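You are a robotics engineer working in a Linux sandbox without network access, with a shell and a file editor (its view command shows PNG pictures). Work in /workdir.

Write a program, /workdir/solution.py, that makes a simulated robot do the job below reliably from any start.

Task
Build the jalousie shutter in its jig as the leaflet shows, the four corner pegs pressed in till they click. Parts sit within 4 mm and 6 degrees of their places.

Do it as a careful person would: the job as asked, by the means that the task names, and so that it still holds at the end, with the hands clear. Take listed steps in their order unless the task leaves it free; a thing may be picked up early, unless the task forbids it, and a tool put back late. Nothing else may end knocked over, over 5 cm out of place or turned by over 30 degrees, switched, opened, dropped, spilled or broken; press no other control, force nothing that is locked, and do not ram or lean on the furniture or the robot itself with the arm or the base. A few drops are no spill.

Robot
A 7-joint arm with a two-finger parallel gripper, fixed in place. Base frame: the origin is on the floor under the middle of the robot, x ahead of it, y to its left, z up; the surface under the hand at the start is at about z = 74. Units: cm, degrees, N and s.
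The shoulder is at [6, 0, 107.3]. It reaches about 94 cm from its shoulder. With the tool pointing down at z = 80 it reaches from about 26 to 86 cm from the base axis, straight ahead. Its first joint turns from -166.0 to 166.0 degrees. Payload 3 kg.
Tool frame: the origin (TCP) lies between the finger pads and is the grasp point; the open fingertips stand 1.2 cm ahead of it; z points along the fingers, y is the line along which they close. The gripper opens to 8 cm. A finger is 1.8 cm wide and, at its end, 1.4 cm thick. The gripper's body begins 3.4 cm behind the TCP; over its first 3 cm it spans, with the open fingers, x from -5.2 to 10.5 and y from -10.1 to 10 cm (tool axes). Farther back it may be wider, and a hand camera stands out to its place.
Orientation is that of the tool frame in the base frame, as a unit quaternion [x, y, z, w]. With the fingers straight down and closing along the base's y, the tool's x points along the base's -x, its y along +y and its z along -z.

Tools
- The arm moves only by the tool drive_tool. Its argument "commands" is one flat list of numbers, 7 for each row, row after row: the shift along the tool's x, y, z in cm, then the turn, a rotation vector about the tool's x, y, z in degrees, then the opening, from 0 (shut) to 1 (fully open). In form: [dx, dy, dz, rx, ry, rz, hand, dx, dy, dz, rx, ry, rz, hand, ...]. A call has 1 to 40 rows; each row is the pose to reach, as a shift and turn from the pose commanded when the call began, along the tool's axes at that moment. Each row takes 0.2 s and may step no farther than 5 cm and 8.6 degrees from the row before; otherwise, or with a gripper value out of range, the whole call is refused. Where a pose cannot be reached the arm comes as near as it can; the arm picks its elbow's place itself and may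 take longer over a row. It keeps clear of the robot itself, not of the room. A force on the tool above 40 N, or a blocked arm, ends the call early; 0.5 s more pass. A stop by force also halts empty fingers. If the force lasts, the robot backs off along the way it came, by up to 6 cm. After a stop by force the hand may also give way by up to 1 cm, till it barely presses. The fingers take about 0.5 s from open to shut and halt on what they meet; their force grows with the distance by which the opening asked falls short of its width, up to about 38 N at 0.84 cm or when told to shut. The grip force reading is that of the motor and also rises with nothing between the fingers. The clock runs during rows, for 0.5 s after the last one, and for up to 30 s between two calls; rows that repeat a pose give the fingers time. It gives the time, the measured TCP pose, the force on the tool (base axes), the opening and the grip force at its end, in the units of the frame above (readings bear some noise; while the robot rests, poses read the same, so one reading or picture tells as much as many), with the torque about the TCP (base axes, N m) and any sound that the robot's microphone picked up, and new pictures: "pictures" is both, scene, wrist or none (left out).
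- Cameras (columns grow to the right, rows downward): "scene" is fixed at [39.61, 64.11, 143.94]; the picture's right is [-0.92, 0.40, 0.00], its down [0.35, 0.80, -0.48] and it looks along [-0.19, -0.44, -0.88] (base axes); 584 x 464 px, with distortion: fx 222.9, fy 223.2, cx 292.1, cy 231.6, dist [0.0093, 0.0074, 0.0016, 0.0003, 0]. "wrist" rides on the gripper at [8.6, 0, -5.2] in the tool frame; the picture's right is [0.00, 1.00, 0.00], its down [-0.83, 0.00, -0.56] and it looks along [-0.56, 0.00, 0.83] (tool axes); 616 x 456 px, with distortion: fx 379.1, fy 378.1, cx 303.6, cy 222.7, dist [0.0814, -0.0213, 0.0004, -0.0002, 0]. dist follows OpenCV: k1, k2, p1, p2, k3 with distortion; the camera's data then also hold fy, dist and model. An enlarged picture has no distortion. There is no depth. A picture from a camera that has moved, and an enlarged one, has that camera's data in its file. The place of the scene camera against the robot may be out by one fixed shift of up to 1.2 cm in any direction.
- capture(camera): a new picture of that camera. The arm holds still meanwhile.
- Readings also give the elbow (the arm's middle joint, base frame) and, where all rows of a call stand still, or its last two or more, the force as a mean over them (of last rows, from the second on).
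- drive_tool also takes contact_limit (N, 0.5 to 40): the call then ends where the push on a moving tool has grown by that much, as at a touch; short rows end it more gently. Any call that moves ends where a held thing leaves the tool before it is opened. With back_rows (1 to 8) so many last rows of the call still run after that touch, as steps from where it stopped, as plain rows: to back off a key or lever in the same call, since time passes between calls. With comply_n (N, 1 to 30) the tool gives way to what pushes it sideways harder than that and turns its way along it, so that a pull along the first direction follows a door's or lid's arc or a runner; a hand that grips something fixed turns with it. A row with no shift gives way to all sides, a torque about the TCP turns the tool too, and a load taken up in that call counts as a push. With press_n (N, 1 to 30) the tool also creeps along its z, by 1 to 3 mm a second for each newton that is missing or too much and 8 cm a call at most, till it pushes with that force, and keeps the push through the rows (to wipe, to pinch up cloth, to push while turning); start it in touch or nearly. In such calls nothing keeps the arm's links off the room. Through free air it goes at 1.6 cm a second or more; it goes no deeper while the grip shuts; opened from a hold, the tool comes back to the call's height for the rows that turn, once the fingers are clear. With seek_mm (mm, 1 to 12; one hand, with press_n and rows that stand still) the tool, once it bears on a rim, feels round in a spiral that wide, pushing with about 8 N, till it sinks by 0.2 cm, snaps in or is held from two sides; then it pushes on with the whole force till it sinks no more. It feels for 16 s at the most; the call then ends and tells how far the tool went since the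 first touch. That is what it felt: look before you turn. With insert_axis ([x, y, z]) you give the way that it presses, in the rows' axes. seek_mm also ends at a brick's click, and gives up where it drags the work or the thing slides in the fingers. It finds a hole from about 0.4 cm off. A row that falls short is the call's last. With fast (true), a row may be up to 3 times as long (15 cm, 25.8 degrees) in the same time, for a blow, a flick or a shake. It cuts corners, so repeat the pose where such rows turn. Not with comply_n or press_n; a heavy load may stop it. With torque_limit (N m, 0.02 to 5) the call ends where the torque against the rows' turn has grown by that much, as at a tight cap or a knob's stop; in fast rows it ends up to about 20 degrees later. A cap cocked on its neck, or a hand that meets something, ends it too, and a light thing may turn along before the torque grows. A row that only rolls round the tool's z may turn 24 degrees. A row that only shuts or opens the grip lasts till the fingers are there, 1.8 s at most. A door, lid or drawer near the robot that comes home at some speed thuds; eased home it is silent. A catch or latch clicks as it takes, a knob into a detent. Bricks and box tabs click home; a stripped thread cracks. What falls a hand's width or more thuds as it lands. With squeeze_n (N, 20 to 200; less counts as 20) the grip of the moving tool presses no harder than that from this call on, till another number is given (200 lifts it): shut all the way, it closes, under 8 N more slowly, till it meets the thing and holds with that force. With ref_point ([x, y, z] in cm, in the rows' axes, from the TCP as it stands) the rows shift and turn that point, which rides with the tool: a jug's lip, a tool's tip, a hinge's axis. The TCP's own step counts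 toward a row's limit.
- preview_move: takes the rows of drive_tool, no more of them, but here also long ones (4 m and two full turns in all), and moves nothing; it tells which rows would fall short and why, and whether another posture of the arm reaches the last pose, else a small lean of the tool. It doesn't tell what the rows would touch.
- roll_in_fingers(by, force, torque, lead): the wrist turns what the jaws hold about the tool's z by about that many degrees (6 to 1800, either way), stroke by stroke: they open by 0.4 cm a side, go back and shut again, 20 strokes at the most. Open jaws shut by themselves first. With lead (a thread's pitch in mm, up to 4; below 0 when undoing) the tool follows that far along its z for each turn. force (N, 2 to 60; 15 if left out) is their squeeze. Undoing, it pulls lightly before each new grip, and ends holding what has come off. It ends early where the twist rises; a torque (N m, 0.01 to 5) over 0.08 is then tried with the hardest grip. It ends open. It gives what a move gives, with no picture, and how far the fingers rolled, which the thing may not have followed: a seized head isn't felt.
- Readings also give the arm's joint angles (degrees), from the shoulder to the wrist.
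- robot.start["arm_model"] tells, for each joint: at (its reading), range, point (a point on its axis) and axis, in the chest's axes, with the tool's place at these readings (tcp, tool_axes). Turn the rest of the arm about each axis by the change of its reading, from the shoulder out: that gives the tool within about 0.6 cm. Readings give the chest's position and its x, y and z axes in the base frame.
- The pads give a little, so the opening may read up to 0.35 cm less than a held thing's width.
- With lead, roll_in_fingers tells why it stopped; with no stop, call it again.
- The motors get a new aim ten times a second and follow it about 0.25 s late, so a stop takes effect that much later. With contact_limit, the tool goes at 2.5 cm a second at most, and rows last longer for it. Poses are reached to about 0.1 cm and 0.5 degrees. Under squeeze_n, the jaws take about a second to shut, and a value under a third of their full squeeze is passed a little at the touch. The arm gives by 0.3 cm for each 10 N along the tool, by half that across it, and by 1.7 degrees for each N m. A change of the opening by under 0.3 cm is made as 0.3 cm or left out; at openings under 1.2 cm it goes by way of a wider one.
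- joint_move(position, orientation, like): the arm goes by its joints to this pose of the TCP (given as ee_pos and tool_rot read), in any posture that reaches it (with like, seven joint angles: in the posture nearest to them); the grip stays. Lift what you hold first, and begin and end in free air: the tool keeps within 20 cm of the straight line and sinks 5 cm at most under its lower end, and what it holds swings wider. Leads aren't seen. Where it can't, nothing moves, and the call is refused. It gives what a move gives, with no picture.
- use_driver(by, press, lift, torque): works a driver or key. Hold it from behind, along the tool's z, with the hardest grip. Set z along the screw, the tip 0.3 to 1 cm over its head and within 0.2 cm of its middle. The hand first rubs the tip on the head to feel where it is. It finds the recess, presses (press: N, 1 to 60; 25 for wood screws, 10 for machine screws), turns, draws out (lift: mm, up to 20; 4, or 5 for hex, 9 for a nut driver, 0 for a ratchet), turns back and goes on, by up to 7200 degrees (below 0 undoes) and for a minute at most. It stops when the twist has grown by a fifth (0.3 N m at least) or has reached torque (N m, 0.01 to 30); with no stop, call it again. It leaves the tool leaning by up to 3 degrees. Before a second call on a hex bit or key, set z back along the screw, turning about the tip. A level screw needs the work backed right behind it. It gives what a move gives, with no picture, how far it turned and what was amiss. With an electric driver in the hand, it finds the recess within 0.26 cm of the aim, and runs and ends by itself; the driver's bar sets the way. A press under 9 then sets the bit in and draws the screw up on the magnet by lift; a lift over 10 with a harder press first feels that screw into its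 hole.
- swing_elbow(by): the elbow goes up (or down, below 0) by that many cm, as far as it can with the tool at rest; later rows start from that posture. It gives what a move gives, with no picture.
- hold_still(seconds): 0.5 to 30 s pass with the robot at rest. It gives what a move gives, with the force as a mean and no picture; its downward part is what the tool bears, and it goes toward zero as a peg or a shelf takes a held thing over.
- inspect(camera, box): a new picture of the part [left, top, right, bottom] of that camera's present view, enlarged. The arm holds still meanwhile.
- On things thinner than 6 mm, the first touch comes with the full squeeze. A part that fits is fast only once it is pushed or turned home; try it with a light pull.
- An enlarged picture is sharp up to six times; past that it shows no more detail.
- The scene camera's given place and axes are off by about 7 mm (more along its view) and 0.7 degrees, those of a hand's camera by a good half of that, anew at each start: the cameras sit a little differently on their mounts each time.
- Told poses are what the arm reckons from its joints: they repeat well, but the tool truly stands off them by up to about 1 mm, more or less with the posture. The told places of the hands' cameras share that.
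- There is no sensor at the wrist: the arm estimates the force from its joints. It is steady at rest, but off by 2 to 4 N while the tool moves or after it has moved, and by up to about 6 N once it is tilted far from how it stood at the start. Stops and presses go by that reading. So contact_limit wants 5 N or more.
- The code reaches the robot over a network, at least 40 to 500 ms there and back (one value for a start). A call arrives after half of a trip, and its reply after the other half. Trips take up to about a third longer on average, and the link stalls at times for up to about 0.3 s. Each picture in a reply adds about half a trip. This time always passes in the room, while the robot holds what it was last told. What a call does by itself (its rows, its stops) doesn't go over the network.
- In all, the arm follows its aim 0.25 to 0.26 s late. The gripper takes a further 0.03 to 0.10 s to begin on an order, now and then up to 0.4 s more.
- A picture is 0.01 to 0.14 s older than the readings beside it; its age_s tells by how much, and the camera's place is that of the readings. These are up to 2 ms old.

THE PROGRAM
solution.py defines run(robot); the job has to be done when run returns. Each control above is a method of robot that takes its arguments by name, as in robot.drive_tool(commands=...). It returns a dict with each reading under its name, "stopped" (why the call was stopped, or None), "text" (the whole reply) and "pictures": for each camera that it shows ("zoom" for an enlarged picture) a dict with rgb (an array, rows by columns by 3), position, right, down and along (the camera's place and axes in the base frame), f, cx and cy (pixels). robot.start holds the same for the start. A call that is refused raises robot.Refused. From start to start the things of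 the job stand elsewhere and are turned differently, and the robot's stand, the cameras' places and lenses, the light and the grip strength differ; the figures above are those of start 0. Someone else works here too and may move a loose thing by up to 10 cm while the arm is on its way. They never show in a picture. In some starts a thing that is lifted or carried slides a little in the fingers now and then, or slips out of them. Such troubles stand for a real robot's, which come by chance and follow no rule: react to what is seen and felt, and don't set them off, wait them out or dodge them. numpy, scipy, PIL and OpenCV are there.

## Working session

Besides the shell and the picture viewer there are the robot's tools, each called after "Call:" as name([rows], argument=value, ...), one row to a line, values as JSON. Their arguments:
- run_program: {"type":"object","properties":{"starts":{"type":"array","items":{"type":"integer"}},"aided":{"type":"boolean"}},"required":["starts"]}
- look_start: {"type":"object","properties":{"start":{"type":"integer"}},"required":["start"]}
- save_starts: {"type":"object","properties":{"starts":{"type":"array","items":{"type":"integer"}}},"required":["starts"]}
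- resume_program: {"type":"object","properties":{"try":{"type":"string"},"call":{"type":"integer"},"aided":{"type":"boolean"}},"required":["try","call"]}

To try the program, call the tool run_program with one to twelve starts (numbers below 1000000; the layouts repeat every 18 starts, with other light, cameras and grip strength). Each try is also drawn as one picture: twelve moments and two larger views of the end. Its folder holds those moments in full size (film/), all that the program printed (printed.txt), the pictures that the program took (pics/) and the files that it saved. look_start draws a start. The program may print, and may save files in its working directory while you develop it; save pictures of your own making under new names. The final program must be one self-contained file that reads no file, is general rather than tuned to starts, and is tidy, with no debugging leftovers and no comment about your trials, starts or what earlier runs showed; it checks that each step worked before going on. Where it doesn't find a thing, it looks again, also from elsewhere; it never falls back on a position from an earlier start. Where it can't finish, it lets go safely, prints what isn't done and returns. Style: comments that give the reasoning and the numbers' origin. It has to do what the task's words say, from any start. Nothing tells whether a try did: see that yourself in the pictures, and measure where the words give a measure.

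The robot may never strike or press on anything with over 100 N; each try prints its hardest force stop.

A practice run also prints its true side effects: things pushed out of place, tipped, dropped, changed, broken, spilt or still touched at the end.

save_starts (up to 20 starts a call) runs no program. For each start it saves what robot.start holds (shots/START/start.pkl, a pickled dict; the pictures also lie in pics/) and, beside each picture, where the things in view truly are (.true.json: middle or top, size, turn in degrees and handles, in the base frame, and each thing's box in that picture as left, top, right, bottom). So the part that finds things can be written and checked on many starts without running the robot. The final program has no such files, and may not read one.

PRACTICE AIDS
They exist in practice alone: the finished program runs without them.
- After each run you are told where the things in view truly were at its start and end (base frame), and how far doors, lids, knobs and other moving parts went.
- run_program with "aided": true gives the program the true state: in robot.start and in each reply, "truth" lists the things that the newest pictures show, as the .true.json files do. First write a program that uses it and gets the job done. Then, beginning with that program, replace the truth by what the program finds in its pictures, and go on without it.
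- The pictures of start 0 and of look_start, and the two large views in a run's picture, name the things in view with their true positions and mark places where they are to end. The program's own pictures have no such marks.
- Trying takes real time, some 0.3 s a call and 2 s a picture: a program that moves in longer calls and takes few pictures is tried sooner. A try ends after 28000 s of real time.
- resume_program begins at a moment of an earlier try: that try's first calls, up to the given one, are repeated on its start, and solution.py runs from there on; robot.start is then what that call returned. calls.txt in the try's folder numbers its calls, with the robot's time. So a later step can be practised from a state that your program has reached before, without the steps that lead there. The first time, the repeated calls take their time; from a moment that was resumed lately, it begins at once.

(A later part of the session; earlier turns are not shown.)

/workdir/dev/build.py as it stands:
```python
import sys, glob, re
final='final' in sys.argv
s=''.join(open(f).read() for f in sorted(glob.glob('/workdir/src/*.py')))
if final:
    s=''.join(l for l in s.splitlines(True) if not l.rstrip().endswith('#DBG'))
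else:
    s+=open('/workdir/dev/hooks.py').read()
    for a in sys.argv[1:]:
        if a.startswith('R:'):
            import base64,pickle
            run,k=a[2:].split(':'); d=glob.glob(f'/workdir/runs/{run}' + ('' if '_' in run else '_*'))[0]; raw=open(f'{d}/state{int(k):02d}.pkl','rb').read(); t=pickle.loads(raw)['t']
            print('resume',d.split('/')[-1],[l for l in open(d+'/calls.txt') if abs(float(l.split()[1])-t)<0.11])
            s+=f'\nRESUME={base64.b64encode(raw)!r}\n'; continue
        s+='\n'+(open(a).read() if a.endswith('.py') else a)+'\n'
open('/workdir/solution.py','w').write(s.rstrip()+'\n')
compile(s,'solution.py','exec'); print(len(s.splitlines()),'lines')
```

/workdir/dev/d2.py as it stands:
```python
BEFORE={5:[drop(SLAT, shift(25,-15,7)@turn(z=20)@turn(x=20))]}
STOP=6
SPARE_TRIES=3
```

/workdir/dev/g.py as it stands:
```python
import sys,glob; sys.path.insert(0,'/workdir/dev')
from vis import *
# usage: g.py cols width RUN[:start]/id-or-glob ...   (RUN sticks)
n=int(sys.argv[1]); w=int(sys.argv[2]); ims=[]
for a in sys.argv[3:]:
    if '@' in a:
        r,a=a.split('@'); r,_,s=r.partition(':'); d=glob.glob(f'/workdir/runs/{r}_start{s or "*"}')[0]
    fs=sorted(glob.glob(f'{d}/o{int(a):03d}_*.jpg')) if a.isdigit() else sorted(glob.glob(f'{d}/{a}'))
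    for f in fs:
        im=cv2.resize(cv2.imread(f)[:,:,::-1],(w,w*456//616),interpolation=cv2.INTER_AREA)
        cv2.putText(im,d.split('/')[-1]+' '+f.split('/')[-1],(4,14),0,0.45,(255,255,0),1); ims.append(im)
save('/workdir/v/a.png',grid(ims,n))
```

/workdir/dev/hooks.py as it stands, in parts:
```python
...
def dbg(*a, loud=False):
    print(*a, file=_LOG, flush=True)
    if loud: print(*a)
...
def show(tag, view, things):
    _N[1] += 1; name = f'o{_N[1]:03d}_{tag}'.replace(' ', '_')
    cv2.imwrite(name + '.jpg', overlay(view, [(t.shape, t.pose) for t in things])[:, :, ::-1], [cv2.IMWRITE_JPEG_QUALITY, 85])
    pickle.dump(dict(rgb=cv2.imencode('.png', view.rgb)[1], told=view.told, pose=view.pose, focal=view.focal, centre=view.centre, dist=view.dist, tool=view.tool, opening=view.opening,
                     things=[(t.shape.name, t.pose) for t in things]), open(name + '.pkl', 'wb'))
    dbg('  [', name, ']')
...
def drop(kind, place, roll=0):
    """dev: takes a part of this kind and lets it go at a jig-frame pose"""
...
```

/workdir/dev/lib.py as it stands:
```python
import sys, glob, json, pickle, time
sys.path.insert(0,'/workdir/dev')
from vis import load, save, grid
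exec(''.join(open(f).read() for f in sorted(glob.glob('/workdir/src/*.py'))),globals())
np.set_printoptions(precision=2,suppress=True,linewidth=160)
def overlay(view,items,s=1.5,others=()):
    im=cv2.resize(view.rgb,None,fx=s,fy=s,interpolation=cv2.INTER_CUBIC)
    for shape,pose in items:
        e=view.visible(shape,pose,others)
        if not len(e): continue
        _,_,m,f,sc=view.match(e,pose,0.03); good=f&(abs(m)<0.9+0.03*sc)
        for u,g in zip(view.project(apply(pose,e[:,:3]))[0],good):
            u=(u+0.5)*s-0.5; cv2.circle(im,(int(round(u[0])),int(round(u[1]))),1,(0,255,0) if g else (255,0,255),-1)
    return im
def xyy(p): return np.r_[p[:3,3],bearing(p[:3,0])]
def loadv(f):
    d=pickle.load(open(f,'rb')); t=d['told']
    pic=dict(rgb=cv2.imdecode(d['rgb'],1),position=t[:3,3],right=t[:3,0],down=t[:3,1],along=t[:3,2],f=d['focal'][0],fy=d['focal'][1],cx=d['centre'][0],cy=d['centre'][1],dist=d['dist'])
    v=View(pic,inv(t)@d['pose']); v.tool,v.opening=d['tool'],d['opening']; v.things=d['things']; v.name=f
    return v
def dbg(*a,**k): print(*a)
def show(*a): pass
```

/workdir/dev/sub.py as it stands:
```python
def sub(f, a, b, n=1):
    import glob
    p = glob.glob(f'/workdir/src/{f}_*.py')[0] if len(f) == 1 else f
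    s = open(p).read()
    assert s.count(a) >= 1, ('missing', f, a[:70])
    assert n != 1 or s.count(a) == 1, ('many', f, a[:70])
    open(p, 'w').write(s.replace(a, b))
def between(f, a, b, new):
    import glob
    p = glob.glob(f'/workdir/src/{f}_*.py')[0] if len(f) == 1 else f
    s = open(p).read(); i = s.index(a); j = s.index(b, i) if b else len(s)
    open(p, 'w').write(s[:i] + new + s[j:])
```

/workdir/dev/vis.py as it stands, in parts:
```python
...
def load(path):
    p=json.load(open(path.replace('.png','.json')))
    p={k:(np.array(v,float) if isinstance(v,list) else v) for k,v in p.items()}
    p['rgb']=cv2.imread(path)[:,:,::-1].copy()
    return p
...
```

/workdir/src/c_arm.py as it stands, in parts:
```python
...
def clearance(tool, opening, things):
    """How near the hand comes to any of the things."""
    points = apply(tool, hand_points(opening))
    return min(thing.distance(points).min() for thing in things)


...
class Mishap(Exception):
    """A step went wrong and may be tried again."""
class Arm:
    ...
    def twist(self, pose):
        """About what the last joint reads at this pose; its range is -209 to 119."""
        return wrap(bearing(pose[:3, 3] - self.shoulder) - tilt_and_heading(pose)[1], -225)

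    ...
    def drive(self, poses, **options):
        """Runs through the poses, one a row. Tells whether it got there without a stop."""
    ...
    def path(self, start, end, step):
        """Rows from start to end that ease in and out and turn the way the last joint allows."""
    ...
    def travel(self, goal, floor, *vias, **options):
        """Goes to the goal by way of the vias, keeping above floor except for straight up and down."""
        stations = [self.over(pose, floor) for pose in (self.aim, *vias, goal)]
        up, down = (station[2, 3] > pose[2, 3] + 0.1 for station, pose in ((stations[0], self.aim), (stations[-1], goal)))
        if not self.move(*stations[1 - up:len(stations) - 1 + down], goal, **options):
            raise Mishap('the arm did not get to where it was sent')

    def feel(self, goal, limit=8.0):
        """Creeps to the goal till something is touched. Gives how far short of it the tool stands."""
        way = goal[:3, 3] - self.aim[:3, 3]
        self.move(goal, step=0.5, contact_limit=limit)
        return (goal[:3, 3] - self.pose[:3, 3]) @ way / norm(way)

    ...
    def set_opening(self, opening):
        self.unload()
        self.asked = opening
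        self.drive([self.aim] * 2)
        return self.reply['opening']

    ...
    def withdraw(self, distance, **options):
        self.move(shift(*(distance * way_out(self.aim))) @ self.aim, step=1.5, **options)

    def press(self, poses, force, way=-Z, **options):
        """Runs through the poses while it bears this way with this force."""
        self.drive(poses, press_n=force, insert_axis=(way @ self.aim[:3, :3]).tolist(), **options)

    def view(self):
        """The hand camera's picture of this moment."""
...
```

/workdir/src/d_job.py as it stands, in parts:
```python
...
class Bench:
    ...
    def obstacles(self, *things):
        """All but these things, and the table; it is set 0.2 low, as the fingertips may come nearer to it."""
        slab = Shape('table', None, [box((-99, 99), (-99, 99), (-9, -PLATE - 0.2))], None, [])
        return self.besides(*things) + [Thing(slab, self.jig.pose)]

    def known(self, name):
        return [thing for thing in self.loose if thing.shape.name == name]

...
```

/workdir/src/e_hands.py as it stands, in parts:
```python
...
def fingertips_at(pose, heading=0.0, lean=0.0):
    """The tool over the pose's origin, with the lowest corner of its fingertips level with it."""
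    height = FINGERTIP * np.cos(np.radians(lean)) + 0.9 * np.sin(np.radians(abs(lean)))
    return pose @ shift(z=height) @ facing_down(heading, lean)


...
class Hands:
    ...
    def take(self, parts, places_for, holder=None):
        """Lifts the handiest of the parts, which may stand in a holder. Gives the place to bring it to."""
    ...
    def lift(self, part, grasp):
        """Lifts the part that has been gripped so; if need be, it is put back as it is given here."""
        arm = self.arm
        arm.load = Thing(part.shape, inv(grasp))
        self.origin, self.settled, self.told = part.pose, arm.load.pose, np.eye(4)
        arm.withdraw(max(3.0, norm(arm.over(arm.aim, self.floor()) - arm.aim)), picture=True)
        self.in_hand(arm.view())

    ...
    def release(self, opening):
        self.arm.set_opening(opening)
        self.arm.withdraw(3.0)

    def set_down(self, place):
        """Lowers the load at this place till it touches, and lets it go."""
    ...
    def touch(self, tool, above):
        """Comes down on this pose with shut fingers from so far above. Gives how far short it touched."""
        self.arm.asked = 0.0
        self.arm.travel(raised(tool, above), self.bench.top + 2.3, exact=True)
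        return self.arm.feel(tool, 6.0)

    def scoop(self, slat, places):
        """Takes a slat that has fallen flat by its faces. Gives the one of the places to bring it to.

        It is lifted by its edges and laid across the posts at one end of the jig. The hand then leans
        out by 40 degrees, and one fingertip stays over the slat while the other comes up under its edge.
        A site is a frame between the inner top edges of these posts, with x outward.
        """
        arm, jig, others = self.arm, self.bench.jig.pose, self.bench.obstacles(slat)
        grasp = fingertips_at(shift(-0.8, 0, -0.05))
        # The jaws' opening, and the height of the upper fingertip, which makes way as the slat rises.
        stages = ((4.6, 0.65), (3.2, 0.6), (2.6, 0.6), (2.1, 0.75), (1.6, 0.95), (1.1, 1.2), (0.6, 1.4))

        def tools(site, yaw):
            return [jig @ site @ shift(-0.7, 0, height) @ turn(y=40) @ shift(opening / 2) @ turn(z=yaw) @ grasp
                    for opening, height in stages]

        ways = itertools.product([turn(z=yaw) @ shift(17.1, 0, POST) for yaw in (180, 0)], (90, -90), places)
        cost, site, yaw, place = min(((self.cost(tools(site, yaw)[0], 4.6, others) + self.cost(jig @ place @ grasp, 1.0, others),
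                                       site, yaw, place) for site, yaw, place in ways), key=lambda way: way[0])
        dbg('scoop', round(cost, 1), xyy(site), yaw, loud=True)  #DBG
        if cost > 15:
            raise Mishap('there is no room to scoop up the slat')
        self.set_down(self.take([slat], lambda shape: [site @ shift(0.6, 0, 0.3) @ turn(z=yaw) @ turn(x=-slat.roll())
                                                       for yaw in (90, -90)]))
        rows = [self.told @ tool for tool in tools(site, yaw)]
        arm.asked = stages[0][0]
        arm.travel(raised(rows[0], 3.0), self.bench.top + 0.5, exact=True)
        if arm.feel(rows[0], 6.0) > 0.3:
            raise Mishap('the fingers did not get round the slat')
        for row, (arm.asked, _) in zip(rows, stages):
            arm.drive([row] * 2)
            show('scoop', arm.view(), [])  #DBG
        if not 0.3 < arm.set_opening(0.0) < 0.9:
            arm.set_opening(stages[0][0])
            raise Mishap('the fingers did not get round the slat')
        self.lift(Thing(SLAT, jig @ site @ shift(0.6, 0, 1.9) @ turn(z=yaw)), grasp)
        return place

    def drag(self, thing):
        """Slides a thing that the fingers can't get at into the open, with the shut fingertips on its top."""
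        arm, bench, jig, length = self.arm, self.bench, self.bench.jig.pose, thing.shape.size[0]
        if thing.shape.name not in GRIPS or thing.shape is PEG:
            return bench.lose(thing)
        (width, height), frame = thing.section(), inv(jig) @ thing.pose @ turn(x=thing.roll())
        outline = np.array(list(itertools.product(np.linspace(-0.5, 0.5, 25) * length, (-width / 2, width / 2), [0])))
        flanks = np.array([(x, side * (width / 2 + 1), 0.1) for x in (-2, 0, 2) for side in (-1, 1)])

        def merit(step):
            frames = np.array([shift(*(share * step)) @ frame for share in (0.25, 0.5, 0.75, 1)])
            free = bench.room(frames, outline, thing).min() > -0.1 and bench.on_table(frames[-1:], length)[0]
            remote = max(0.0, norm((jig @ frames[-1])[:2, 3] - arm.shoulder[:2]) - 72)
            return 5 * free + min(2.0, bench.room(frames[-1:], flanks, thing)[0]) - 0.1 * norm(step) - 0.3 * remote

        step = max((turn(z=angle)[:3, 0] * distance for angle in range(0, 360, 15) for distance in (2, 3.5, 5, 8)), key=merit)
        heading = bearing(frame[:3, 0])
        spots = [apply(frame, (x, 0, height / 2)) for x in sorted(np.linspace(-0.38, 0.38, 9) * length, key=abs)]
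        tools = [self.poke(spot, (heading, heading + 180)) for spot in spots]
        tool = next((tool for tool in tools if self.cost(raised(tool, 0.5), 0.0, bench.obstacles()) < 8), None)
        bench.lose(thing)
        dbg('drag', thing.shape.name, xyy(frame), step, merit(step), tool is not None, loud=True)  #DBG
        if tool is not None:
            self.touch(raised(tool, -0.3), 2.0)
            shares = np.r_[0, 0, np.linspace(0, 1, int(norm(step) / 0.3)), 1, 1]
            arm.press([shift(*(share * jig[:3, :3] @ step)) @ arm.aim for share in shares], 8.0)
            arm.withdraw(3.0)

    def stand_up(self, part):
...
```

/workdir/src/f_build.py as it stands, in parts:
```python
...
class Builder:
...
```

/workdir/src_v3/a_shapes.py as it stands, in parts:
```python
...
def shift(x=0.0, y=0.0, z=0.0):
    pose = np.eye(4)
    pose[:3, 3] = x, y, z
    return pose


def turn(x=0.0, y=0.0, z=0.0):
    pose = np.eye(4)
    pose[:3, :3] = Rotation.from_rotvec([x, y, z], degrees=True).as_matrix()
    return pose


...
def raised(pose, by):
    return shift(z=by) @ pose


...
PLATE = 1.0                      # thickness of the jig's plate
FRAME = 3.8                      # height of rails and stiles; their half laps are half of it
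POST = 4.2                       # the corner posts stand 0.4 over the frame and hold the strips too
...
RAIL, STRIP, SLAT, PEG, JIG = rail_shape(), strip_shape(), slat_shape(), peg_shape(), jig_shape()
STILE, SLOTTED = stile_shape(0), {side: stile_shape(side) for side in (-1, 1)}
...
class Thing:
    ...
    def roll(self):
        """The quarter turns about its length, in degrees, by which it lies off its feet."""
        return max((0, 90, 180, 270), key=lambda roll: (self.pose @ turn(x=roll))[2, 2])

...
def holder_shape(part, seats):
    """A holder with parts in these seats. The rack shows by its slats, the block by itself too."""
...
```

```bash
cd /workdir && cat > dev/off.py <<'E'
# offline bench from a saved state
import sys; sys.path.insert(0,'/workdir/dev')
from lib import *
def offline(path):
    d=pickle.load(open(path,'rb'))
    class R:
        start={'chest position':[0,0,107.3],'ee_pos':d['aim'][:3,3],'tool_rot':Rotation.from_matrix(d['aim'][:3,:3]).as_quat()}
    b=Builder(R); n=b.bench; N={'RAIL':RAIL,'STRIP':STRIP,'SLAT':SLAT,'PEG':PEG,'JIG':JIG,'S1':SLOTTED[1],'S-1':SLOTTED[-1],'S0':STILE}
    n.table=d['jig'][2,3]-PLATE; n.jig=Thing(JIG,d['jig']); n.seats={SLAT:d['seats'][0],PEG:d['seats'][1]}
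    f=lambda ts:[Thing(N[k] if k in N else holder_shape(SLAT if k=='rack' else PEG,n.seats[SLAT if k=='rack' else PEG]),p) for k,p in ts]
    n.built,n.loose,n.emptied=f(d['built']),f(d['loose']),f(d.get('emptied',[])); b.arm.shoulder=d['shoulder']; n.area=d['area']
    return b
E
cat > /tmp/t.py <<'E'
import sys; sys.path.insert(0,'/workdir/dev')
from off import *
for f in ['/workdir/runs/029_start7/state01.pkl']+sorted(glob.glob('/workdir/runs/02[13]_*/state05.pkl')):
    b=offline(f); jig=b.bench.jig.pose; arm=b.arm; others=b.bench.obstacles(*b.bench.known('slat'))
    print(f[-25:],xyy(jig),[(t.shape.name,xyy(inv(jig)@t.pose)[[0,1,3]].round().tolist()) for t in b.bench.loose])
    grasp = fingertips_at(shift(-0.8, 0, -0.05))
    for e in (180,0):
      for lean in (40,30):
        out=[]
        for yaw in (90,-90):
            t=jig@turn(z=e)@shift(17.1,0,POST)@shift(-0.7,0,.65)@turn(y=lean)@shift(2.3)@turn(z=yaw)@grasp
            fl=t[:3,3]-20.7*t[:3,2]-arm.shoulder
            out+=[round(clearance(t,4.6,others),2),round(np.hypot(norm(fl[:2])-8.8,fl[2]),1),round(arm.twist(t))]
        print('  ',e,lean,np.array(out))
E
python3 /tmp/t.py
```

```text
ns/029_start7/state01.pkl [ 41.05  55.26  75.16 -44.89] [('cover strip', [-42.0, -4.0, 92.0]), ('cover strip', [-36.0, -2.0, 90.0]), ('block', [-4.0, -17.0, -168.0]), ('rack', [34.0, 7.0, 77.0]), ('slat', [1.0, 1.0, -129.0])]
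   180 40 [   1.01   71.8  -153.      1.01   70.5    28.  ]
   180 30 [   1.01   69.8  -153.      1.01   68.5    28.  ]
   0 40 [  -0.2    58.1    -4.     -0.29   59.6  -184.  ]
   0 30 [  -0.26   56.9    -4.     -0.17   58.4  -184.  ]
ns/021_start1/state05.pkl [ 41.01  55.26  75.   -44.98] [('cover strip', [-45.0, -5.0, 97.0]), ('cover strip', [-36.0, 1.0, 90.0]), ('block', [-6.0, -15.0, 173.0]), ('rack', [38.0, 5.0, 90.0])]
   180 40 [   1.01   71.9  -153.      1.01   70.6    28.  ]
   180 30 [   1.01   69.8  -153.      1.01   68.5    28.  ]
   0 40 [  -0.24   58.     -4.     -0.24   59.5  -184.  ]
   0 30 [   0.68   56.8    -4.      0.68   58.4  -184.  ]
ns/021_start3/state05.pkl [ 40.97  55.25  74.95 -44.96] [('rack', [34.0, 8.0, 128.0]), ('stile', [-30.0, 1.0, 89.0]), ('cover strip', [-46.0, -5.0, 101.0]), ('cover strip', [-36.0, -5.0, 91.0]), ('block', [-9.0, -15.0, 180.0])]
   180 40 [  -0.92   71.8  -153.     -0.92   70.6    28.  ]
   180 30 [   0.18   69.8  -153.      0.18   68.5    28.  ]
   0 40 [  -0.27   58.     -4.     -0.21   59.5  -184.  ]
   0 30 [  -0.19   56.8    -4.     -0.22   58.4  -184.  ]
ns/021_start4/state05.pkl [ 68.03   9.95  75.02 -90.  ] [('cover strip', [-46.0, 2.0, -106.0]), ('cover strip', [-36.0, -4.0, -92.0]), ('block', [2.0, -18.0, -171.0]), ('rack', [33.0, 2.0, 96.0])]
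   180 40 [   1.01   68.   -155.      1.01   66.7    25.  ]
   180 30 [   1.01   66.   -155.      1.01   64.7    25.  ]
   0 40 [  -0.27   57.7    -8.     -0.29   59.1  -188.  ]
   0 30 [  -0.27   56.3    -8.     -0.3    57.8  -188.  ]
ns/021_start5/state05.pkl [ 40.9   55.15  74.86 -44.96] [('rack', [37.0, 6.0, 105.0]), ('cover strip', [-46.0, -5.0, 92.0]), ('cover strip', [-35.0, 1.0, 86.0]), ('block', [6.0, -19.0, 176.0])]
   180 40 [   1.01   71.8  -153.      1.01   70.5    28.  ]
   180 30 [   1.01   69.7  -153.      1.01   68.4    28.  ]
   0 40 [  -0.27   57.9    -4.     -0.26   59.4  -184.  ]
   0 30 [  -0.22   56.7    -4.     -0.23   58.3  -184.  ]
s/023_start10/state05.pkl [ 40.97  55.21  74.94 -44.99] [('rack', [37.0, 4.0, 105.0]), ('cover strip', [-46.0, -6.0, 99.0]), ('cover strip', [-36.0, -1.0, 87.0]), ('block', [-3.0, -18.0, -179.0])]
   180 40 [   1.01   71.8  -153.      1.01   70.5    28.  ]
   180 30 [   1.01   69.8  -153.      1.01   68.5    28.  ]
   0 40 [  -0.29   58.     -4.     -0.29   59.5  -184.  ]
   0 30 [  -0.28   56.8    -4.     -0.22   58.3  -184.  ]
s/023_start11/state05.pkl [ 40.97  55.21  74.91 -44.99] [('rack', [36.0, 4.0, 67.0]), ('cover strip', [-45.0, -6.0, 86.0]), ('cover strip', [-37.0, -5.0, 90.0]), ('block', [-9.0, -19.0, -163.0])]
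   180 40 [   1.01   71.8  -153.      1.01   70.6    28.  ]
   180 30 [   1.01   69.8  -153.      1.01   68.5    28.  ]
   0 40 [  -0.25   58.     -4.     -0.28   59.5  -184.  ]
   0 30 [  -0.2    56.8    -4.     -0.16   58.3  -184.  ]
ns/023_start6/state05.pkl [ 41.06  55.21  74.95 -45.01] [('block', [11.0, -14.0, 176.0]), ('cover strip', [-44.0, -3.0, 93.0]), ('cover strip', [-37.0, -5.0, 91.0]), ('rack', [35.0, 12.0, 82.0])]
   180 40 [   1.01   71.9  -153.      1.01   70.6    28.  ]
   180 30 [   1.01   69.9  -153.      1.01   68.5    28.  ]
   0 40 [   1.01   58.     -4.      1.01   59.6  -184.  ]
   0 30 [   1.01   56.8    -4.      1.01   58.4  -184.  ]
ns/023_start7/state05.pkl [ 41.05  55.26  75.16 -44.89] [('cover strip', [-42.0, -4.0, 92.0]), ('cover strip', [-36.0, -2.0, 90.0]), ('block', [-4.0, -17.0, -168.0]), ('rack', [34.0, 7.0, 77.0])]
   180 40 [   1.01   71.8  -153.      1.01   70.5    28.  ]
   180 30 [   1.01   69.8  -153.      1.01   68.5    28.  ]
   0 40 [  -0.2    58.1    -4.     -0.29   59.6  -184.  ]
   0 30 [  -0.26   56.9    -4.     -0.17   58.4  -184.  ]
ns/023_start8/state05.pkl [ 41.    55.26  75.02 -44.93] [('cover strip', [-43.0, -4.0, 91.0]), ('cover strip', [-36.0, 2.0, 89.0]), ('block', [-8.0, -19.0, -174.0]), ('rack', [32.0, 6.0, 91.0])]
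   180 40 [   1.01   71.8  -153.      1.01   70.6    28.  ]
   180 30 [   1.01   69.8  -153.      1.01   68.5    28.  ]
   0 40 [  -0.27   58.     -4.     -0.28   59.6  -184.  ]
   0 30 [   0.11   56.8    -4.      0.09   58.4  -184.  ]
ns/023_start9/state05.pkl [ 41.09  55.17  74.94 -44.99] [('cover strip', [-42.0, -6.0, 84.0]), ('cover strip', [-36.0, -5.0, 91.0]), ('block', [1.0, -17.0, -155.0]), ('rack', [31.0, 11.0, 103.0])]
   180 40 [   1.01   71.8  -153.      1.01   70.6    28.  ]
   180 30 [   1.01   69.8  -153.      1.01   68.5    28.  ]
   0 40 [   0.79   58.1    -4.     -0.22   59.6  -184.  ]
   0 30 [   1.01   56.9    -4.     -0.15   58.4  -184.  ]
```

```bash
cd /workdir && cat > /tmp/e.py <<'E'
import sys; sys.path.insert(0,'/workdir/dev')
from sub import *
between('e','    def scoop(self, slat, places):','    def drag(self, thing):','''    def scoop(self, slat, places):
        """Takes a slat that has fallen flat by its faces. Gives the one of the places to bring it to.

        It is lifted by its edges and laid like a seesaw on the posts at one end of the jig. With the
        hand leaning outward, one fingertip tips it onto the rail, and the other finger raises it.
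        A site is a frame between the inner top edges of these posts, with x outward.
        """
        arm, jig, others = self.arm, self.bench.jig.pose, self.bench.obstacles(slat)
        grasp, lean, stages = fingertips_at(shift(-0.8, 0, 0.05)), 28, []
        for angle in (45, 45, 50, 56, 63, 72, 90):
            # At this angle to the pads, the slat has its raised edge on one, 1.85 up, and its face at the other's tip.
            sin, cos = np.sin(np.radians(angle)), np.cos(np.radians(angle))
            grasped = (1.85 + 0.65 * cos) / sin
            opening = grasped * cos + 0.65 * sin if stages else 4.4
            tip = shift(-1.27, 0, FRAME - POST) @ turn(y=lean - angle) @ shift(3.8 - grasped, 0, 0.65) @ turn(y=angle)
            stages.append((opening, tip @ shift(opening / 2)))

        def cost(site, yaw, place):
            return self.cost(jig @ site @ stages[0][1] @ turn(z=yaw) @ grasp, 4.4, others) + self.cost(jig @ place @ grasp, 1.0, others)

        sites = [turn(z=yaw) @ shift(17.1, 0, POST) for yaw in (180, 0)]
        site, yaw, place = min(itertools.product(sites, (90, -90), places), key=lambda way: cost(*way))
        dbg('scoop', round(cost(site, yaw, place), 1), xyy(site), yaw, loud=True)  #DBG
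        if cost(site, yaw, place) > 15:
            raise Mishap('there is no room to scoop up the slat')
        seesaw = site @ shift(0.6, 0, 0.3)
        self.set_down(self.take([slat], lambda shape: [seesaw @ turn(z=way) @ turn(x=-slat.roll()) for way in (90, -90)]))
        tools = [self.told @ jig @ site @ stage @ turn(z=yaw) @ grasp for _, stage in stages]
        arm.asked = stages[0][0]
        arm.travel(raised(tools[0], 3.0), self.bench.top + 0.5, exact=True)
        if arm.feel(tools[0], 6.0) < 0.3:
            for tool, (arm.asked, _) in zip(tools, stages):
                arm.drive([tool] * 2)
                show('scoop', arm.view(), [])  #DBG
            if 0.3 < arm.set_opening(0.0) < 0.9:
                self.lift(Thing(SLAT, jig @ raised(seesaw, 1.6) @ turn(z=yaw)), grasp)
                return place
        self.release(stages[0][0])
        raise Mishap('the fingers did not get round the slat')

''')
sub('e',"grasp, lean, stages = fingertips_at(shift(-0.8, 0, 0.05)), 28, []","grasp, lean, stages = fingertips_at(shift(-0.8)), 28, []")
sub('e',"grasped = (1.85 + 0.65 * cos) / sin","grasped = (1.9 + 0.65 * cos) / sin")
sub('e',"its raised edge on one, 1.85 up,","its raised edge on one, 1.9 up,")
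E
python3 /tmp/e.py; python3 dev/build.py R:029_start7:1 dev/d2.py
```

```text
resume 029_start7 ['66 217.8 s drive_tool\n']
1874 lines
```

Call:
resume_program(try="029_start7", call=66)

```text
start 7: the program ran to its end; ended at 378 s after 83 calls; force stops 0; side effects: none; picture: runs/033_start7/film.png
truly, at the start (base frame, cm): short blue rail middle [48.9, 22.9, 75.9], turned 43.0 degrees; slotted blue stile middle [24.6, 69.3, 75.9], turned 40.0 degrees; dark blue cover strip middle [14.3, 79.1, 74.5], turned 45.0 degrees; short blue rail middle [60.9, 24.8, 75.9], turned 50.0 degrees; slotted blue stile middle [15.7, 73.1, 75.9], turned 47.0 degrees; dark blue cover strip middle [8.5, 82.0, 74.5], turned 47.0 degrees; white slat middle [64.8, 44.6, 76.7], turned -58.0 degrees; white slat middle [66.0, 42.6, 76.7], turned -58.0 degrees; white slat middle [67.3, 40.5, 76.7], turned -58.0 degrees; white slat middle [68.6, 38.5, 76.7], turned -58.0 degrees; white slat middle [69.9, 36.5, 76.7], turned -58.0 degrees; white slat middle [71.1, 34.4, 76.7], turned -58.0 degrees; white slat middle [72.4, 32.4, 76.7], turned -58.0 degrees; white slat middle [73.7, 30.4, 76.7], turned -58.0 degrees; white slat middle [75.0, 28.3, 76.7], turned -58.0 degrees; corner peg middle [21.3, 49.3, 77.3], turned -33.0 degrees
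truly, at the end (base frame, cm): short blue rail middle [30.1, 66.0, 76.8], turned -45.0 degrees; slotted blue stile middle [34.9, 49.1, 76.8], turned -45.0 degrees; dark blue cover strip middle [14.3, 79.1, 74.5], turned 45.0 degrees; short blue rail middle [51.8, 44.3, 76.8], turned -45.0 degrees; slotted blue stile middle [47.0, 61.3, 76.8], turned -45.0 degrees; dark blue cover strip middle [8.5, 82.0, 74.5], turned 47.0 degrees; white slat middle [33.3, 62.9, 76.9], turned -45.0 degrees; white slat middle [35.2, 60.9, 76.9], turned 135.0 degrees; white slat middle [67.3, 40.6, 76.7], turned -58.0 degrees; white slat middle [68.6, 38.5, 76.7], turned -58.0 degrees; white slat middle [69.8, 36.5, 76.7], turned -58.0 degrees; white slat middle [71.1, 34.5, 76.7], turned -58.0 degrees; white slat middle [72.4, 32.4, 76.7], turned -58.0 degrees; white slat middle [73.7, 30.4, 76.7], turned -58.0 degrees; white slat middle [75.0, 28.4, 76.7], turned -58.0 degrees; corner peg middle [21.3, 49.3, 77.3], turned -33.0 degrees
scoop 1.8 [-17.1   0.    4.2 180. ] -90
slid [ 0.07  0.    0.58 -0.02  0.83 -0.02] 0.77 0.88
slid [ 0.02  0.01 -0.16 -0.01 -0.6   0.  ] 0.9 0.98
Looking again, as it was dropped on purpose.
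MISHAP t 303.3 pic 21 at [  23.65  -17.04   10.93 -160.17]
hunt slat 0.89 [ 25.82 -17.35  -0.56  90.39  13.86  11.84]
scoop 1.7 [-17.1   0.    4.2 180. ] -90
slid [ 0.02  0.    0.41 -0.01 -1.28 -0.03] 0.89 1.0
```

```bash
cd /workdir && python3 dev/g.py 5 380 '033@o0[0-1]*.jpg'; head -70 runs/033_start7/log.txt | cut -c1-150
```

```text
=== step 4 slat 217.8 state 0
scoop 1.8 [-17.1   0.    4.2 180. ] -90
plan slat 2.3 grasp [2.   1.02 0.  ] lean (array([-90.,   0.,   0.]), np.float64(180.0)) [np.float64(3.8), 0.5]
  t=223.2 [40.23 54.33 82.79] miss [ 0.04 -0.04 -0.09  0.09  0.12 -0.12] F [1.2, 0.3, 0.0] op 4.8 0.0 j [ 76  34 -16 117  15  15  43] {'pictures': 'wr
track slat [-0.06 -0.01 -0.03  0.   -0.06  0.  ] 0.96
  [ o001_close ]
  t=224.9 [40.3  54.37 82.32] miss [ 0.08 -0.03  0.03  0.09  0.12 -0.06] F [1.0, 0.3, 0.6] op 4.8 0.1 j [ 75  35 -16 117  15  15  42] {}  
  t=228.1 [40.25 55.03 78.01] miss [ 0.12  0.01  0.02  0.09  0.12 -0.06] F [1.2, 0.1, 0.1] op 4.8 0.1 j [ 74  41 -14 114  16  12  42] {'contact_limit'
  t=229.2 [40.25 55.03 78.01] miss [ 0.09  0.01  0.01  0.06  0.08 -0.04] F [1.2, 0.2, 0.3] op 3.69 28.5 j [ 74  41 -14 114  16  12  42] {}  
  t=231.6 [40.32 53.88 85.07] miss [-0.02 -0.01  0.04  0.04  0.06 -0.03] F [1.9, -0.2, 0.3] op 3.69 29.6 j [ 76  31 -18 119  13  17  43] {'pictures': 
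tight [ 0.06  0.08  0.01 -0.02 -0.26  0.07] 0.99
  [ o002_held ]
  t=234.8 [27.25 66.38 83.46] miss [ 0.08  0.05 -0.03 -0.21  0.07 -0.19] F [0.1, -1.8, 0.3] op 3.69 28.5 j [78 43 -7 91  6 46 24] {'pictures': 'wrist'
tight [ 0.06  0.09  0.01 -0.02 -0.28  0.06] 1.0
  [ o003_held ]
register [-0.03  0.06  0.02  0.03 -0.03 -0.02]
  [ o004_hover ]
  t=236.6 [27.11 66.38 83.61] miss [ 0.03 -0.01  0.02 -0.13  0.1  -0.11] F [0.8, 0.1, 0.6] op 3.69 29.3 j [78 43 -7 91  6 46 24] {'contact_limit': 10}
  t=239.5 [27.15 66.46 80.7 ] miss [ 0.12 -0.04  0.31 -0.22  0.31 -0.11] F [2.4, -0.7, 0.3] op 3.69 28.5 j [78 46 -6 91  6 44 24] {'contact_limit': 6.
  t=240.6 [27.15 66.46 80.7 ] miss [-0.    0.    0.    0.04 -0.11  0.  ] F [2.2, -1.1, 0.0] op 4.69 0.1 j [78 46 -6 91  6 44 24] {}  
  t=242.0 [27.18 66.42 83.64] miss [-0.01  0.06 -0.06  0.03 -0.07  0.  ] F [-2.0, -0.1, -0.6] op 4.69 0.0 j [78 43 -6 91  6 46 24] {}  
  t=244.7 [27.24 67.77 82.72] miss [-0.03 -0.   -0.02  0.02  0.13 -0.04] F [-0.8, -2.4, -0.1] op 4.39 0.0 j [ 89  58 -16  67 -10  72  37] {}  
  t=247.1 [27.22 67.78 79.75] miss [-0.04 -0.01  0.01  0.02  0.13 -0.04] F [0.8, -4.3, -0.2] op 4.39 0.0 j [ 88  61 -16  66 -10  70  38] {'contact_lim
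  t=248.0 [27.22 67.79 79.78] miss [-0.03  0.    0.04  0.02  0.13 -0.04] F [0.7, -4.6, -0.6] op 4.39 0.1 j [ 88  61 -16  66 -10  70  38] {}  
  [ o005_scoop ]
  t=249.1 [27.81 67.32 80.12] miss [ 0.05  0.03 -0.01 -0.05 -0.26  0.06] F [2.6, -2.7, 0.7] op 2.79 0.1 j [ 88  60 -16  67 -10  70  38] {}  
  [ o006_scoop ]
  t=250.2 [27.77 67.37 80.35] miss [ 0.06  0.03  0.   -0.    0.2  -0.21] F [2.0, -2.6, -0.9] op 2.39 0.1 j [ 88  59 -16  68 -10  70  38] {}  
  [ o007_scoop ]
  t=251.4 [27.76 67.36 80.67] miss [ 0.05  0.05  0.04 -0.    0.2  -0.21] F [0.9, -2.0, -1.0] op 2.11 0.0 j [ 88  59 -16  68 -10  70  38] {}  
  [ o008_scoop ]
  t=252.5 [27.74 67.28 80.92] miss [-0.02 -0.01  0.01 -0.08 -0.04  0.48] F [0.4, -2.1, -1.0] op 1.7 0.0 j [ 88  59 -16  68 -10  70  37] {}  
  [ o009_scoop ]
  t=254.1 [27.93 67.19 81.29] miss [ 0.05 -0.02  0.02 -0.02  0.24 -0.07] F [0.8, -1.8, 0.4] op 1.33 0.0 j [ 88  58 -16  69 -10  70  38] {}  
  [ o010_scoop ]
  t=255.2 [28.47 66.61 81.86] miss [ 0.02  0.1  -0.04 -0.02  0.24 -0.07] F [1.0, -1.2, 0.3] op 0.57 21.0 j [ 88  56 -16  71 -11  69  37] {}  
  [ o011_scoop ]
  t=256.2 [28.46 66.61 81.84] miss [ 0.04  0.04 -0.01 -0.02  0.14 -0.04] F [1.0, -1.0, 0.6] op 0.57 21.7 j [ 88  56 -16  71 -11  69  37] {}  
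  t=257.8 [27.4  67.69 84.59] miss [ 0.04 -0.02  0.04 -0.01  0.1  -0.03] F [-0.5, -2.4, -0.1] op 0.57 21.5 j [ 89  56 -16  68 -11  73  37] {'pictures'
tight [ 0.02 -0.02  0.29  0.02  1.18 -0.1 ] 0.95
  [ o012_held ]
  t=262.6 [36.55 58.51 85.52] miss [-0.03 -0.06  0.03 -0.08  0.04 -0.19] F [3.3, 1.5, -0.6] op 0.57 21.8 j [ 39  37  19 106  46  41 -27] {'pictures': 
tight [ 0.02  0.02  0.13 -0.04  0.73  0.12] 0.77
slid [ 0.07  0.    0.58 -0.02  0.83 -0.02] 0.77 0.88
slid [ 0.13  0.    0.5  -0.    0.9  -0.04] 0.88 0.92
  [ o013_held ]
register [0.15 0.03 0.05 0.12 0.01 0.07]
  [ o014_hover ]
slat 2.0 40
  t=265.5 [35.39 59.69 81.53] miss [ 0.05  0.    0.01 -0.07  0.23 -0.06] F [0.7, 1.9, -0.2] op 0.57 21.2 j [ 40  42  20 104  46  37 -29] {'pictures': 
tight [ 0.02  0.    0.    0.01 -0.22  0.04] 0.95
  [ o015_held ]
register [ 0.01 -0.02  0.01  0.03 -0.03  0.01]
  [ o016_hover ]
line up [ 0.05  0.02 -0.04  0.06 -0.21 -0.04]
  t=268.5 [34.12 60.96 79.17] miss [ 0.05  0.03  0.03 -0.25  0.21 -0.01] F [2.5, 2.7, -1.0] op 0.57 22.0 j [ 42  46  20 102  46  35 -29] {'contact_lim
tight [ 0.01  0.   -0.    0.01 -0.08 -0.02] 0.9
slid [ 0.02  0.01 -0.16 -0.01 -0.6   0.  ] 0.9 0.98
  [ o017_held ]
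register [-0.01  0.03 -0.   -0.02 -0.02  0.01]
  [ o018_hover ]
short [ 0.05  0.03  0.03 -0.25  0.21 -0.01] [2.5, 2.7, -1.0] [-7.85 -0.01 -0.08  7.95 -0.02  0.03]
  t=269.6 [34.12 60.95 79.17] miss [ 0.03  0.03  0.03 -0.16  0.17 -0.03] F [2.5, 2.0, -1.2] op 1.98 0.0 j [ 42  46  20 102  46  35 -29] {}  
  t=271.0 [35.48 59.56 81.51] miss [-0.01  0.01  0.06 -0.11  0.12 -0.02] F [1.7, 2.6, -0.4] op 1.98 0.1 j [ 41  42  18 103  47  38 -29] {}  
  t=277.4 [32.79 61.47 92.47] miss [0.02 0.03 0.01 0.05 0.01 0.21] F [0.0, -1.1, -0.8] op 8.0 0.0 j [  52   25   14  116  -20   19 -114] {}  
  t=279.8 [32.29 61.81 93.53] miss [ 0.01 -0.    0.    0.16 -0.2  -0.14] F [1.7, 0.2, 0.8] op 8.0 0.0 j [  57   24   10  115  -36   22 -129] {'picture
slat check [ 0.   -0.   -0.04 -0.04 -0.14 -0.04] 0.68
  [ o019_slat ]
=== step 5 slat 279.8 state 1
plan slat 2.0 grasp [-2.    0.    1.25] lean (array([ 0., -0.,  0.]), np.float64(-0.0)) [np.float64(0.6), 0.2]
```

View /workdir/v/a.png

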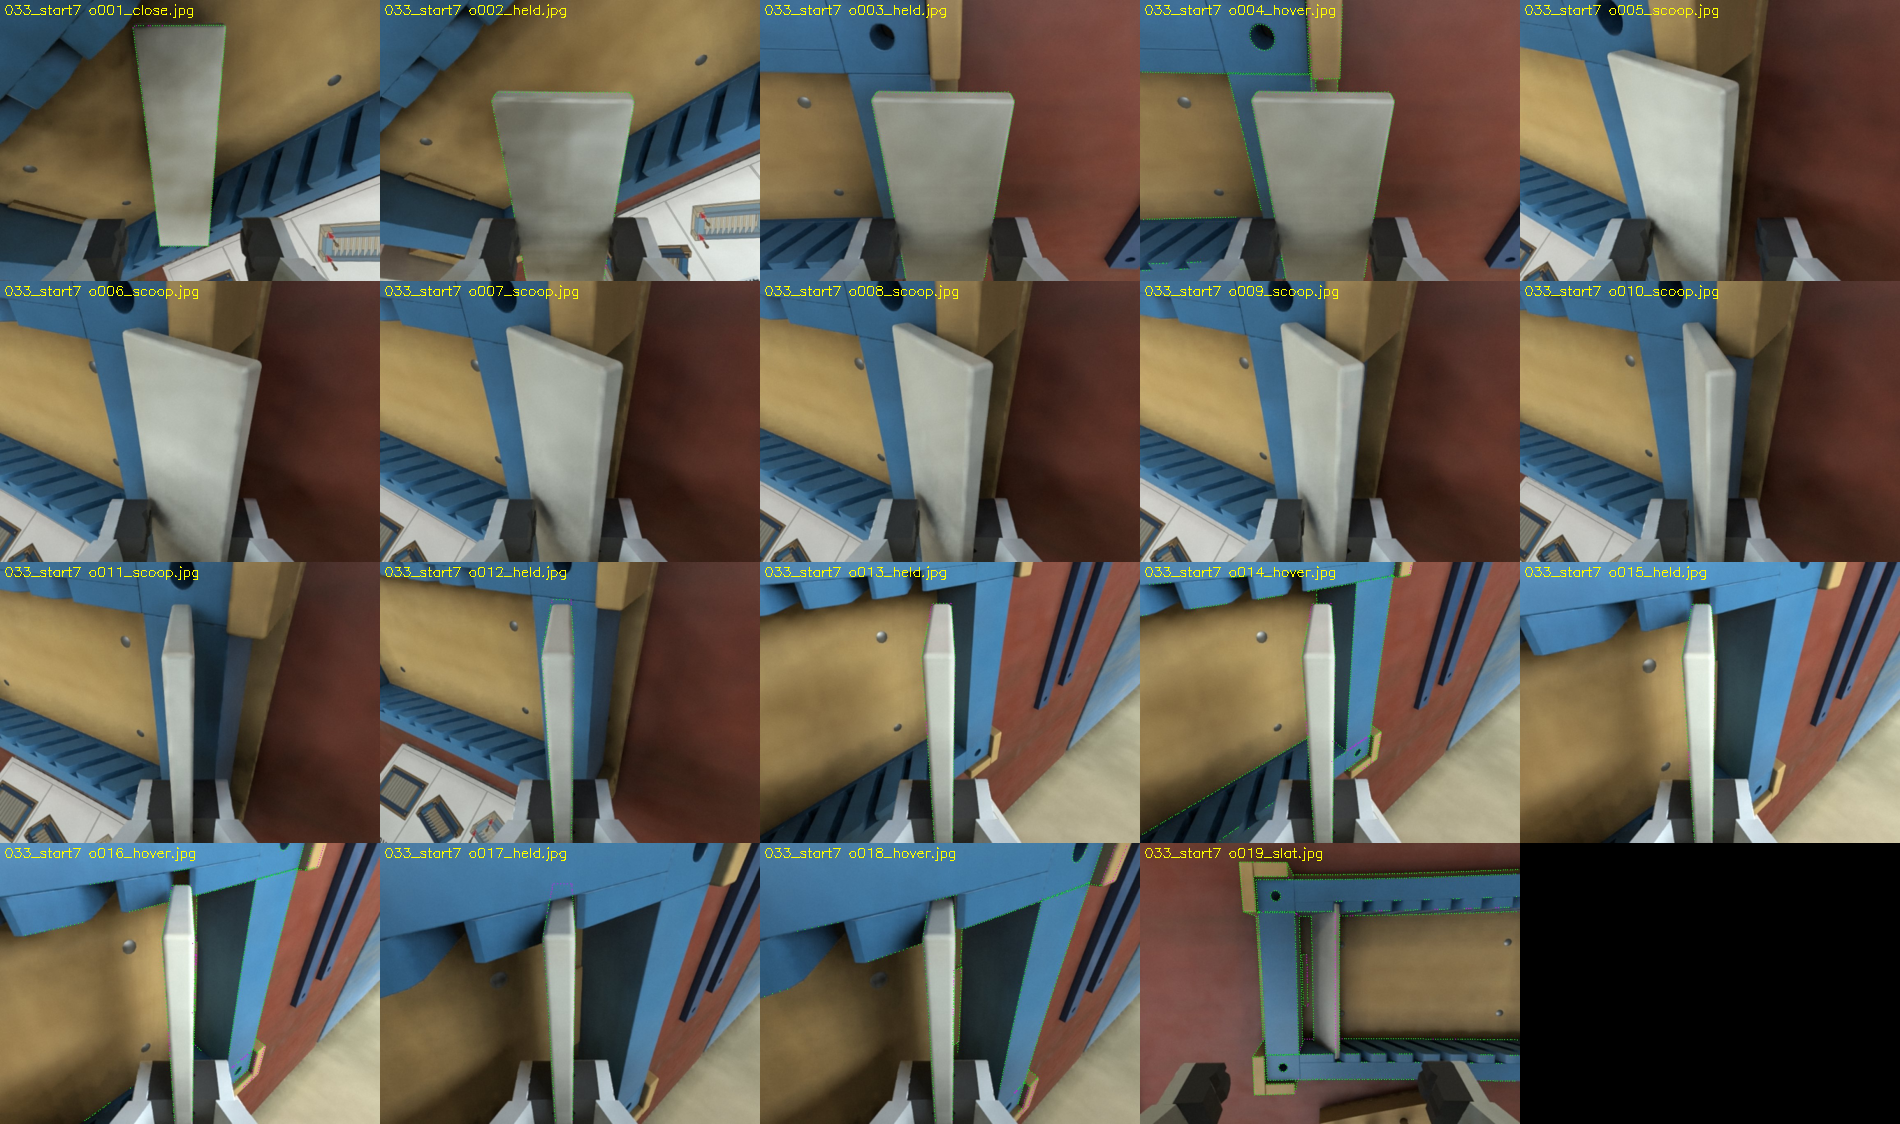

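```bash
cd /workdir && cat > /tmp/e.py <<'E'
import sys; sys.path.insert(0,'/workdir/dev')
from sub import *
sub('e',"self.lift(Thing(SLAT, jig @ raised(seesaw, 1.6) @ turn(z=yaw)), grasp)","self.lift(Thing(SLAT, jig @ raised(seesaw, 1.6) @ turn(z=yaw)), raised(grasp, -0.4))")
sub('e','''        if tool is not None:
            self.touch(raised(tool, -0.3), 2.0)
            shares = np.r_[0, 0, np.linspace(0, 1, int(norm(step) / 0.3)), 1, 1]
            arm.press([shift(*(share * jig[:3, :3] @ step)) @ arm.aim for share in shares], 8.0)
            arm.withdraw(3.0)
''','''        if tool is not None and 0.15 < self.touch(raised(tool, -0.5), 2.0) < 0.8:
            shares = np.r_[0, 0, np.linspace(0, 1, int(norm(step) / 0.3)), 1, 1]
            arm.press([shift(*(share * jig[:3, :3] @ step)) @ arm.aim for share in shares], 8.0)
        arm.withdraw(3.0)
''')
E
python3 /tmp/e.py; cp -r src src_v4; cat > dev/d3.py <<'E'
BEFORE={0:[drop(RAIL, shift(0,0,9)@turn(z=20)@turn(x=62))], 2:[drop(STILE, shift(-24,0,10)@turn(z=90)@turn(x=55))]}
STOP=4
SPARE_TRIES=6
E
python3 dev/build.py R:023_start7:0 dev/d3.py
```

```text
resume 023_start7 ['9 27.8 s swing_elbow\n']
1873 lines
```

Call:
resume_program(try="023_start7", call=9)

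```text
start 7: the program ran to its end; ended at 400 s after 105 calls; force stops 0; side effects: none; picture: runs/034_start7/film.png
truly, at the start (base frame, cm): short blue rail middle [48.9, 22.9, 75.9], turned 43.0 degrees; slotted blue stile middle [24.6, 69.3, 75.9], turned 40.0 degrees; dark blue cover strip middle [14.3, 79.1, 74.5], turned 45.0 degrees; short blue rail middle [60.9, 24.8, 75.9], turned 50.0 degrees; slotted blue stile middle [15.7, 73.1, 75.9], turned 47.0 degrees; dark blue cover strip middle [8.5, 82.0, 74.5], turned 47.0 degrees; white slat middle [64.8, 44.6, 76.7], turned -58.0 degrees; white slat middle [66.0, 42.6, 76.7], turned -58.0 degrees; white slat middle [67.3, 40.5, 76.7], turned -58.0 degrees; white slat middle [68.6, 38.5, 76.7], turned -58.0 degrees; white slat middle [69.9, 36.5, 76.7], turned -58.0 degrees; white slat middle [71.1, 34.4, 76.7], turned -58.0 degrees; white slat middle [72.4, 32.4, 76.7], turned -58.0 degrees; white slat middle [73.7, 30.4, 76.7], turned -58.0 degrees; white slat middle [75.0, 28.3, 76.7], turned -58.0 degrees; corner peg middle [21.3, 49.3, 77.3], turned -33.0 degrees
truly, at the end (base frame, cm): short blue rail middle [30.1, 66.0, 76.8], turned 135.0 degrees; slotted blue stile middle [41.2, 24.3, 75.4], turned 134.0 degrees; dark blue cover strip middle [14.3, 79.1, 74.5], turned 45.0 degrees; short blue rail middle [51.9, 44.4, 76.8], turned -45.0 degrees; slotted blue stile middle [15.7, 73.1, 75.9], turned 47.0 degrees; dark blue cover strip middle [8.5, 82.0, 74.5], turned 47.0 degrees; white slat middle [64.8, 44.6, 76.7], turned -58.0 degrees; white slat middle [66.0, 42.6, 76.7], turned -58.0 degrees; white slat middle [67.3, 40.5, 76.7], turned -58.0 degrees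; white slat middle [71.1, 34.4, 76.7], turned -58.0 degrees; white slat middle [72.4, 32.4, 76.7], turned -58.0 degrees; white slat middle [73.7, 30.4, 76.7], turned -58.0 degrees; white slat middle [75.0, 28.3, 76.7], turned -58.0 degrees; corner peg middle [21.3, 49.3, 77.3], turned -33.0 degrees; corner peg middle [24.6, 47.1, 77.3], turned -33.0 degrees; corner peg middle [28.0, 44.9, 77.3], turned -33.0 degrees
Looking again, as it was dropped on purpose.
MISHAP t 53.7 pic 2 at [  -1.16   -4.22   10.88 -160.25]
Looking again, as it was dropped on purpose.
MISHAP t 156.7 pic 23 at [-20.67   0.    12.4  -90.26]
hunt stile 0.85 [-22.01   0.14   0.47  71.27  66.38  66.36]
plan stile 9.2 grasp [ 0.   1.3 -0. ] lean (array([-90.,  -0.,   0.]), np.float64(7.016709298534879e-15)) [np.float64(3.8), 0.25]
stand up stile 270 [ 22. -18.  -1. -90.] -0.04
Looking again, as the stile had fallen over and had to be turned.
MISHAP t 231.0 pic 32 at [ 21.88 -23.06   5.75   0.12]
hunt stile 0.87 [  21.86  -17.14    0.52    0.22 -126.58 -127.76]
stand up stile 270 [ 21.87 -19.02  -0.9  -89.79] -0.16
Looking again, as the stile had fallen over and had to be turned.
MISHAP t 264.1 pic 37 at [ 21.87 -24.     5.7   -0.03]
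hunt stile 0.87 [  21.9   -18.16    0.48    0.36 -126.48 -127.66]
stand up stile 270 [ 21.91 -20.04  -0.93 -89.63] -0.12
Looking again, as the stile had fallen over and had to be turned.
MISHAP t 297.2 pic 42 at [ 21.96 -24.97   5.78   0.33]
hunt stile 0.88 [  21.93  -19.07    0.49    0.36 -126.72 -127.4 ]
stand up stile 270 [ 21.94 -20.96  -0.92 -89.62] -0.11
Looking again, as the stile had fallen over and had to be turned.
MISHAP t 330.7 pic 47 at [ 21.95 -25.9    5.8    0.33]
hunt stile 0.9 [ 21.93 -20.05   0.44   0.21 126.75 127.6 ]
stand up stile 270 [ 21.92 -21.94  -0.97 -90.2 ] -0.05
Looking again, as the stile had fallen over and had to be turned.
MISHAP t 363.6 pic 52 at [ 21.92 -26.92   5.69  -0.14]
hunt stile 0.98 [ 21.91 -21.06   0.42   0.25 126.38 127.87]
stand up stile 270 [ 21.91 -22.95  -1.   -90.27] -0.04
Looking again, as the stile had fallen over and had to be turned.
MISHAP t 395.6 pic 57 at [ 21.9  -27.91   5.73  -0.29]
Giving up, as the tries for the stiles are used up.
last [0.98, 0.99]
Not done: 2 stile(s) not fitted; 9 slat(s) not fitted; 2 cover strip(s) not fitted; 4 peg(s) not fitted.
end 400.4 30
```

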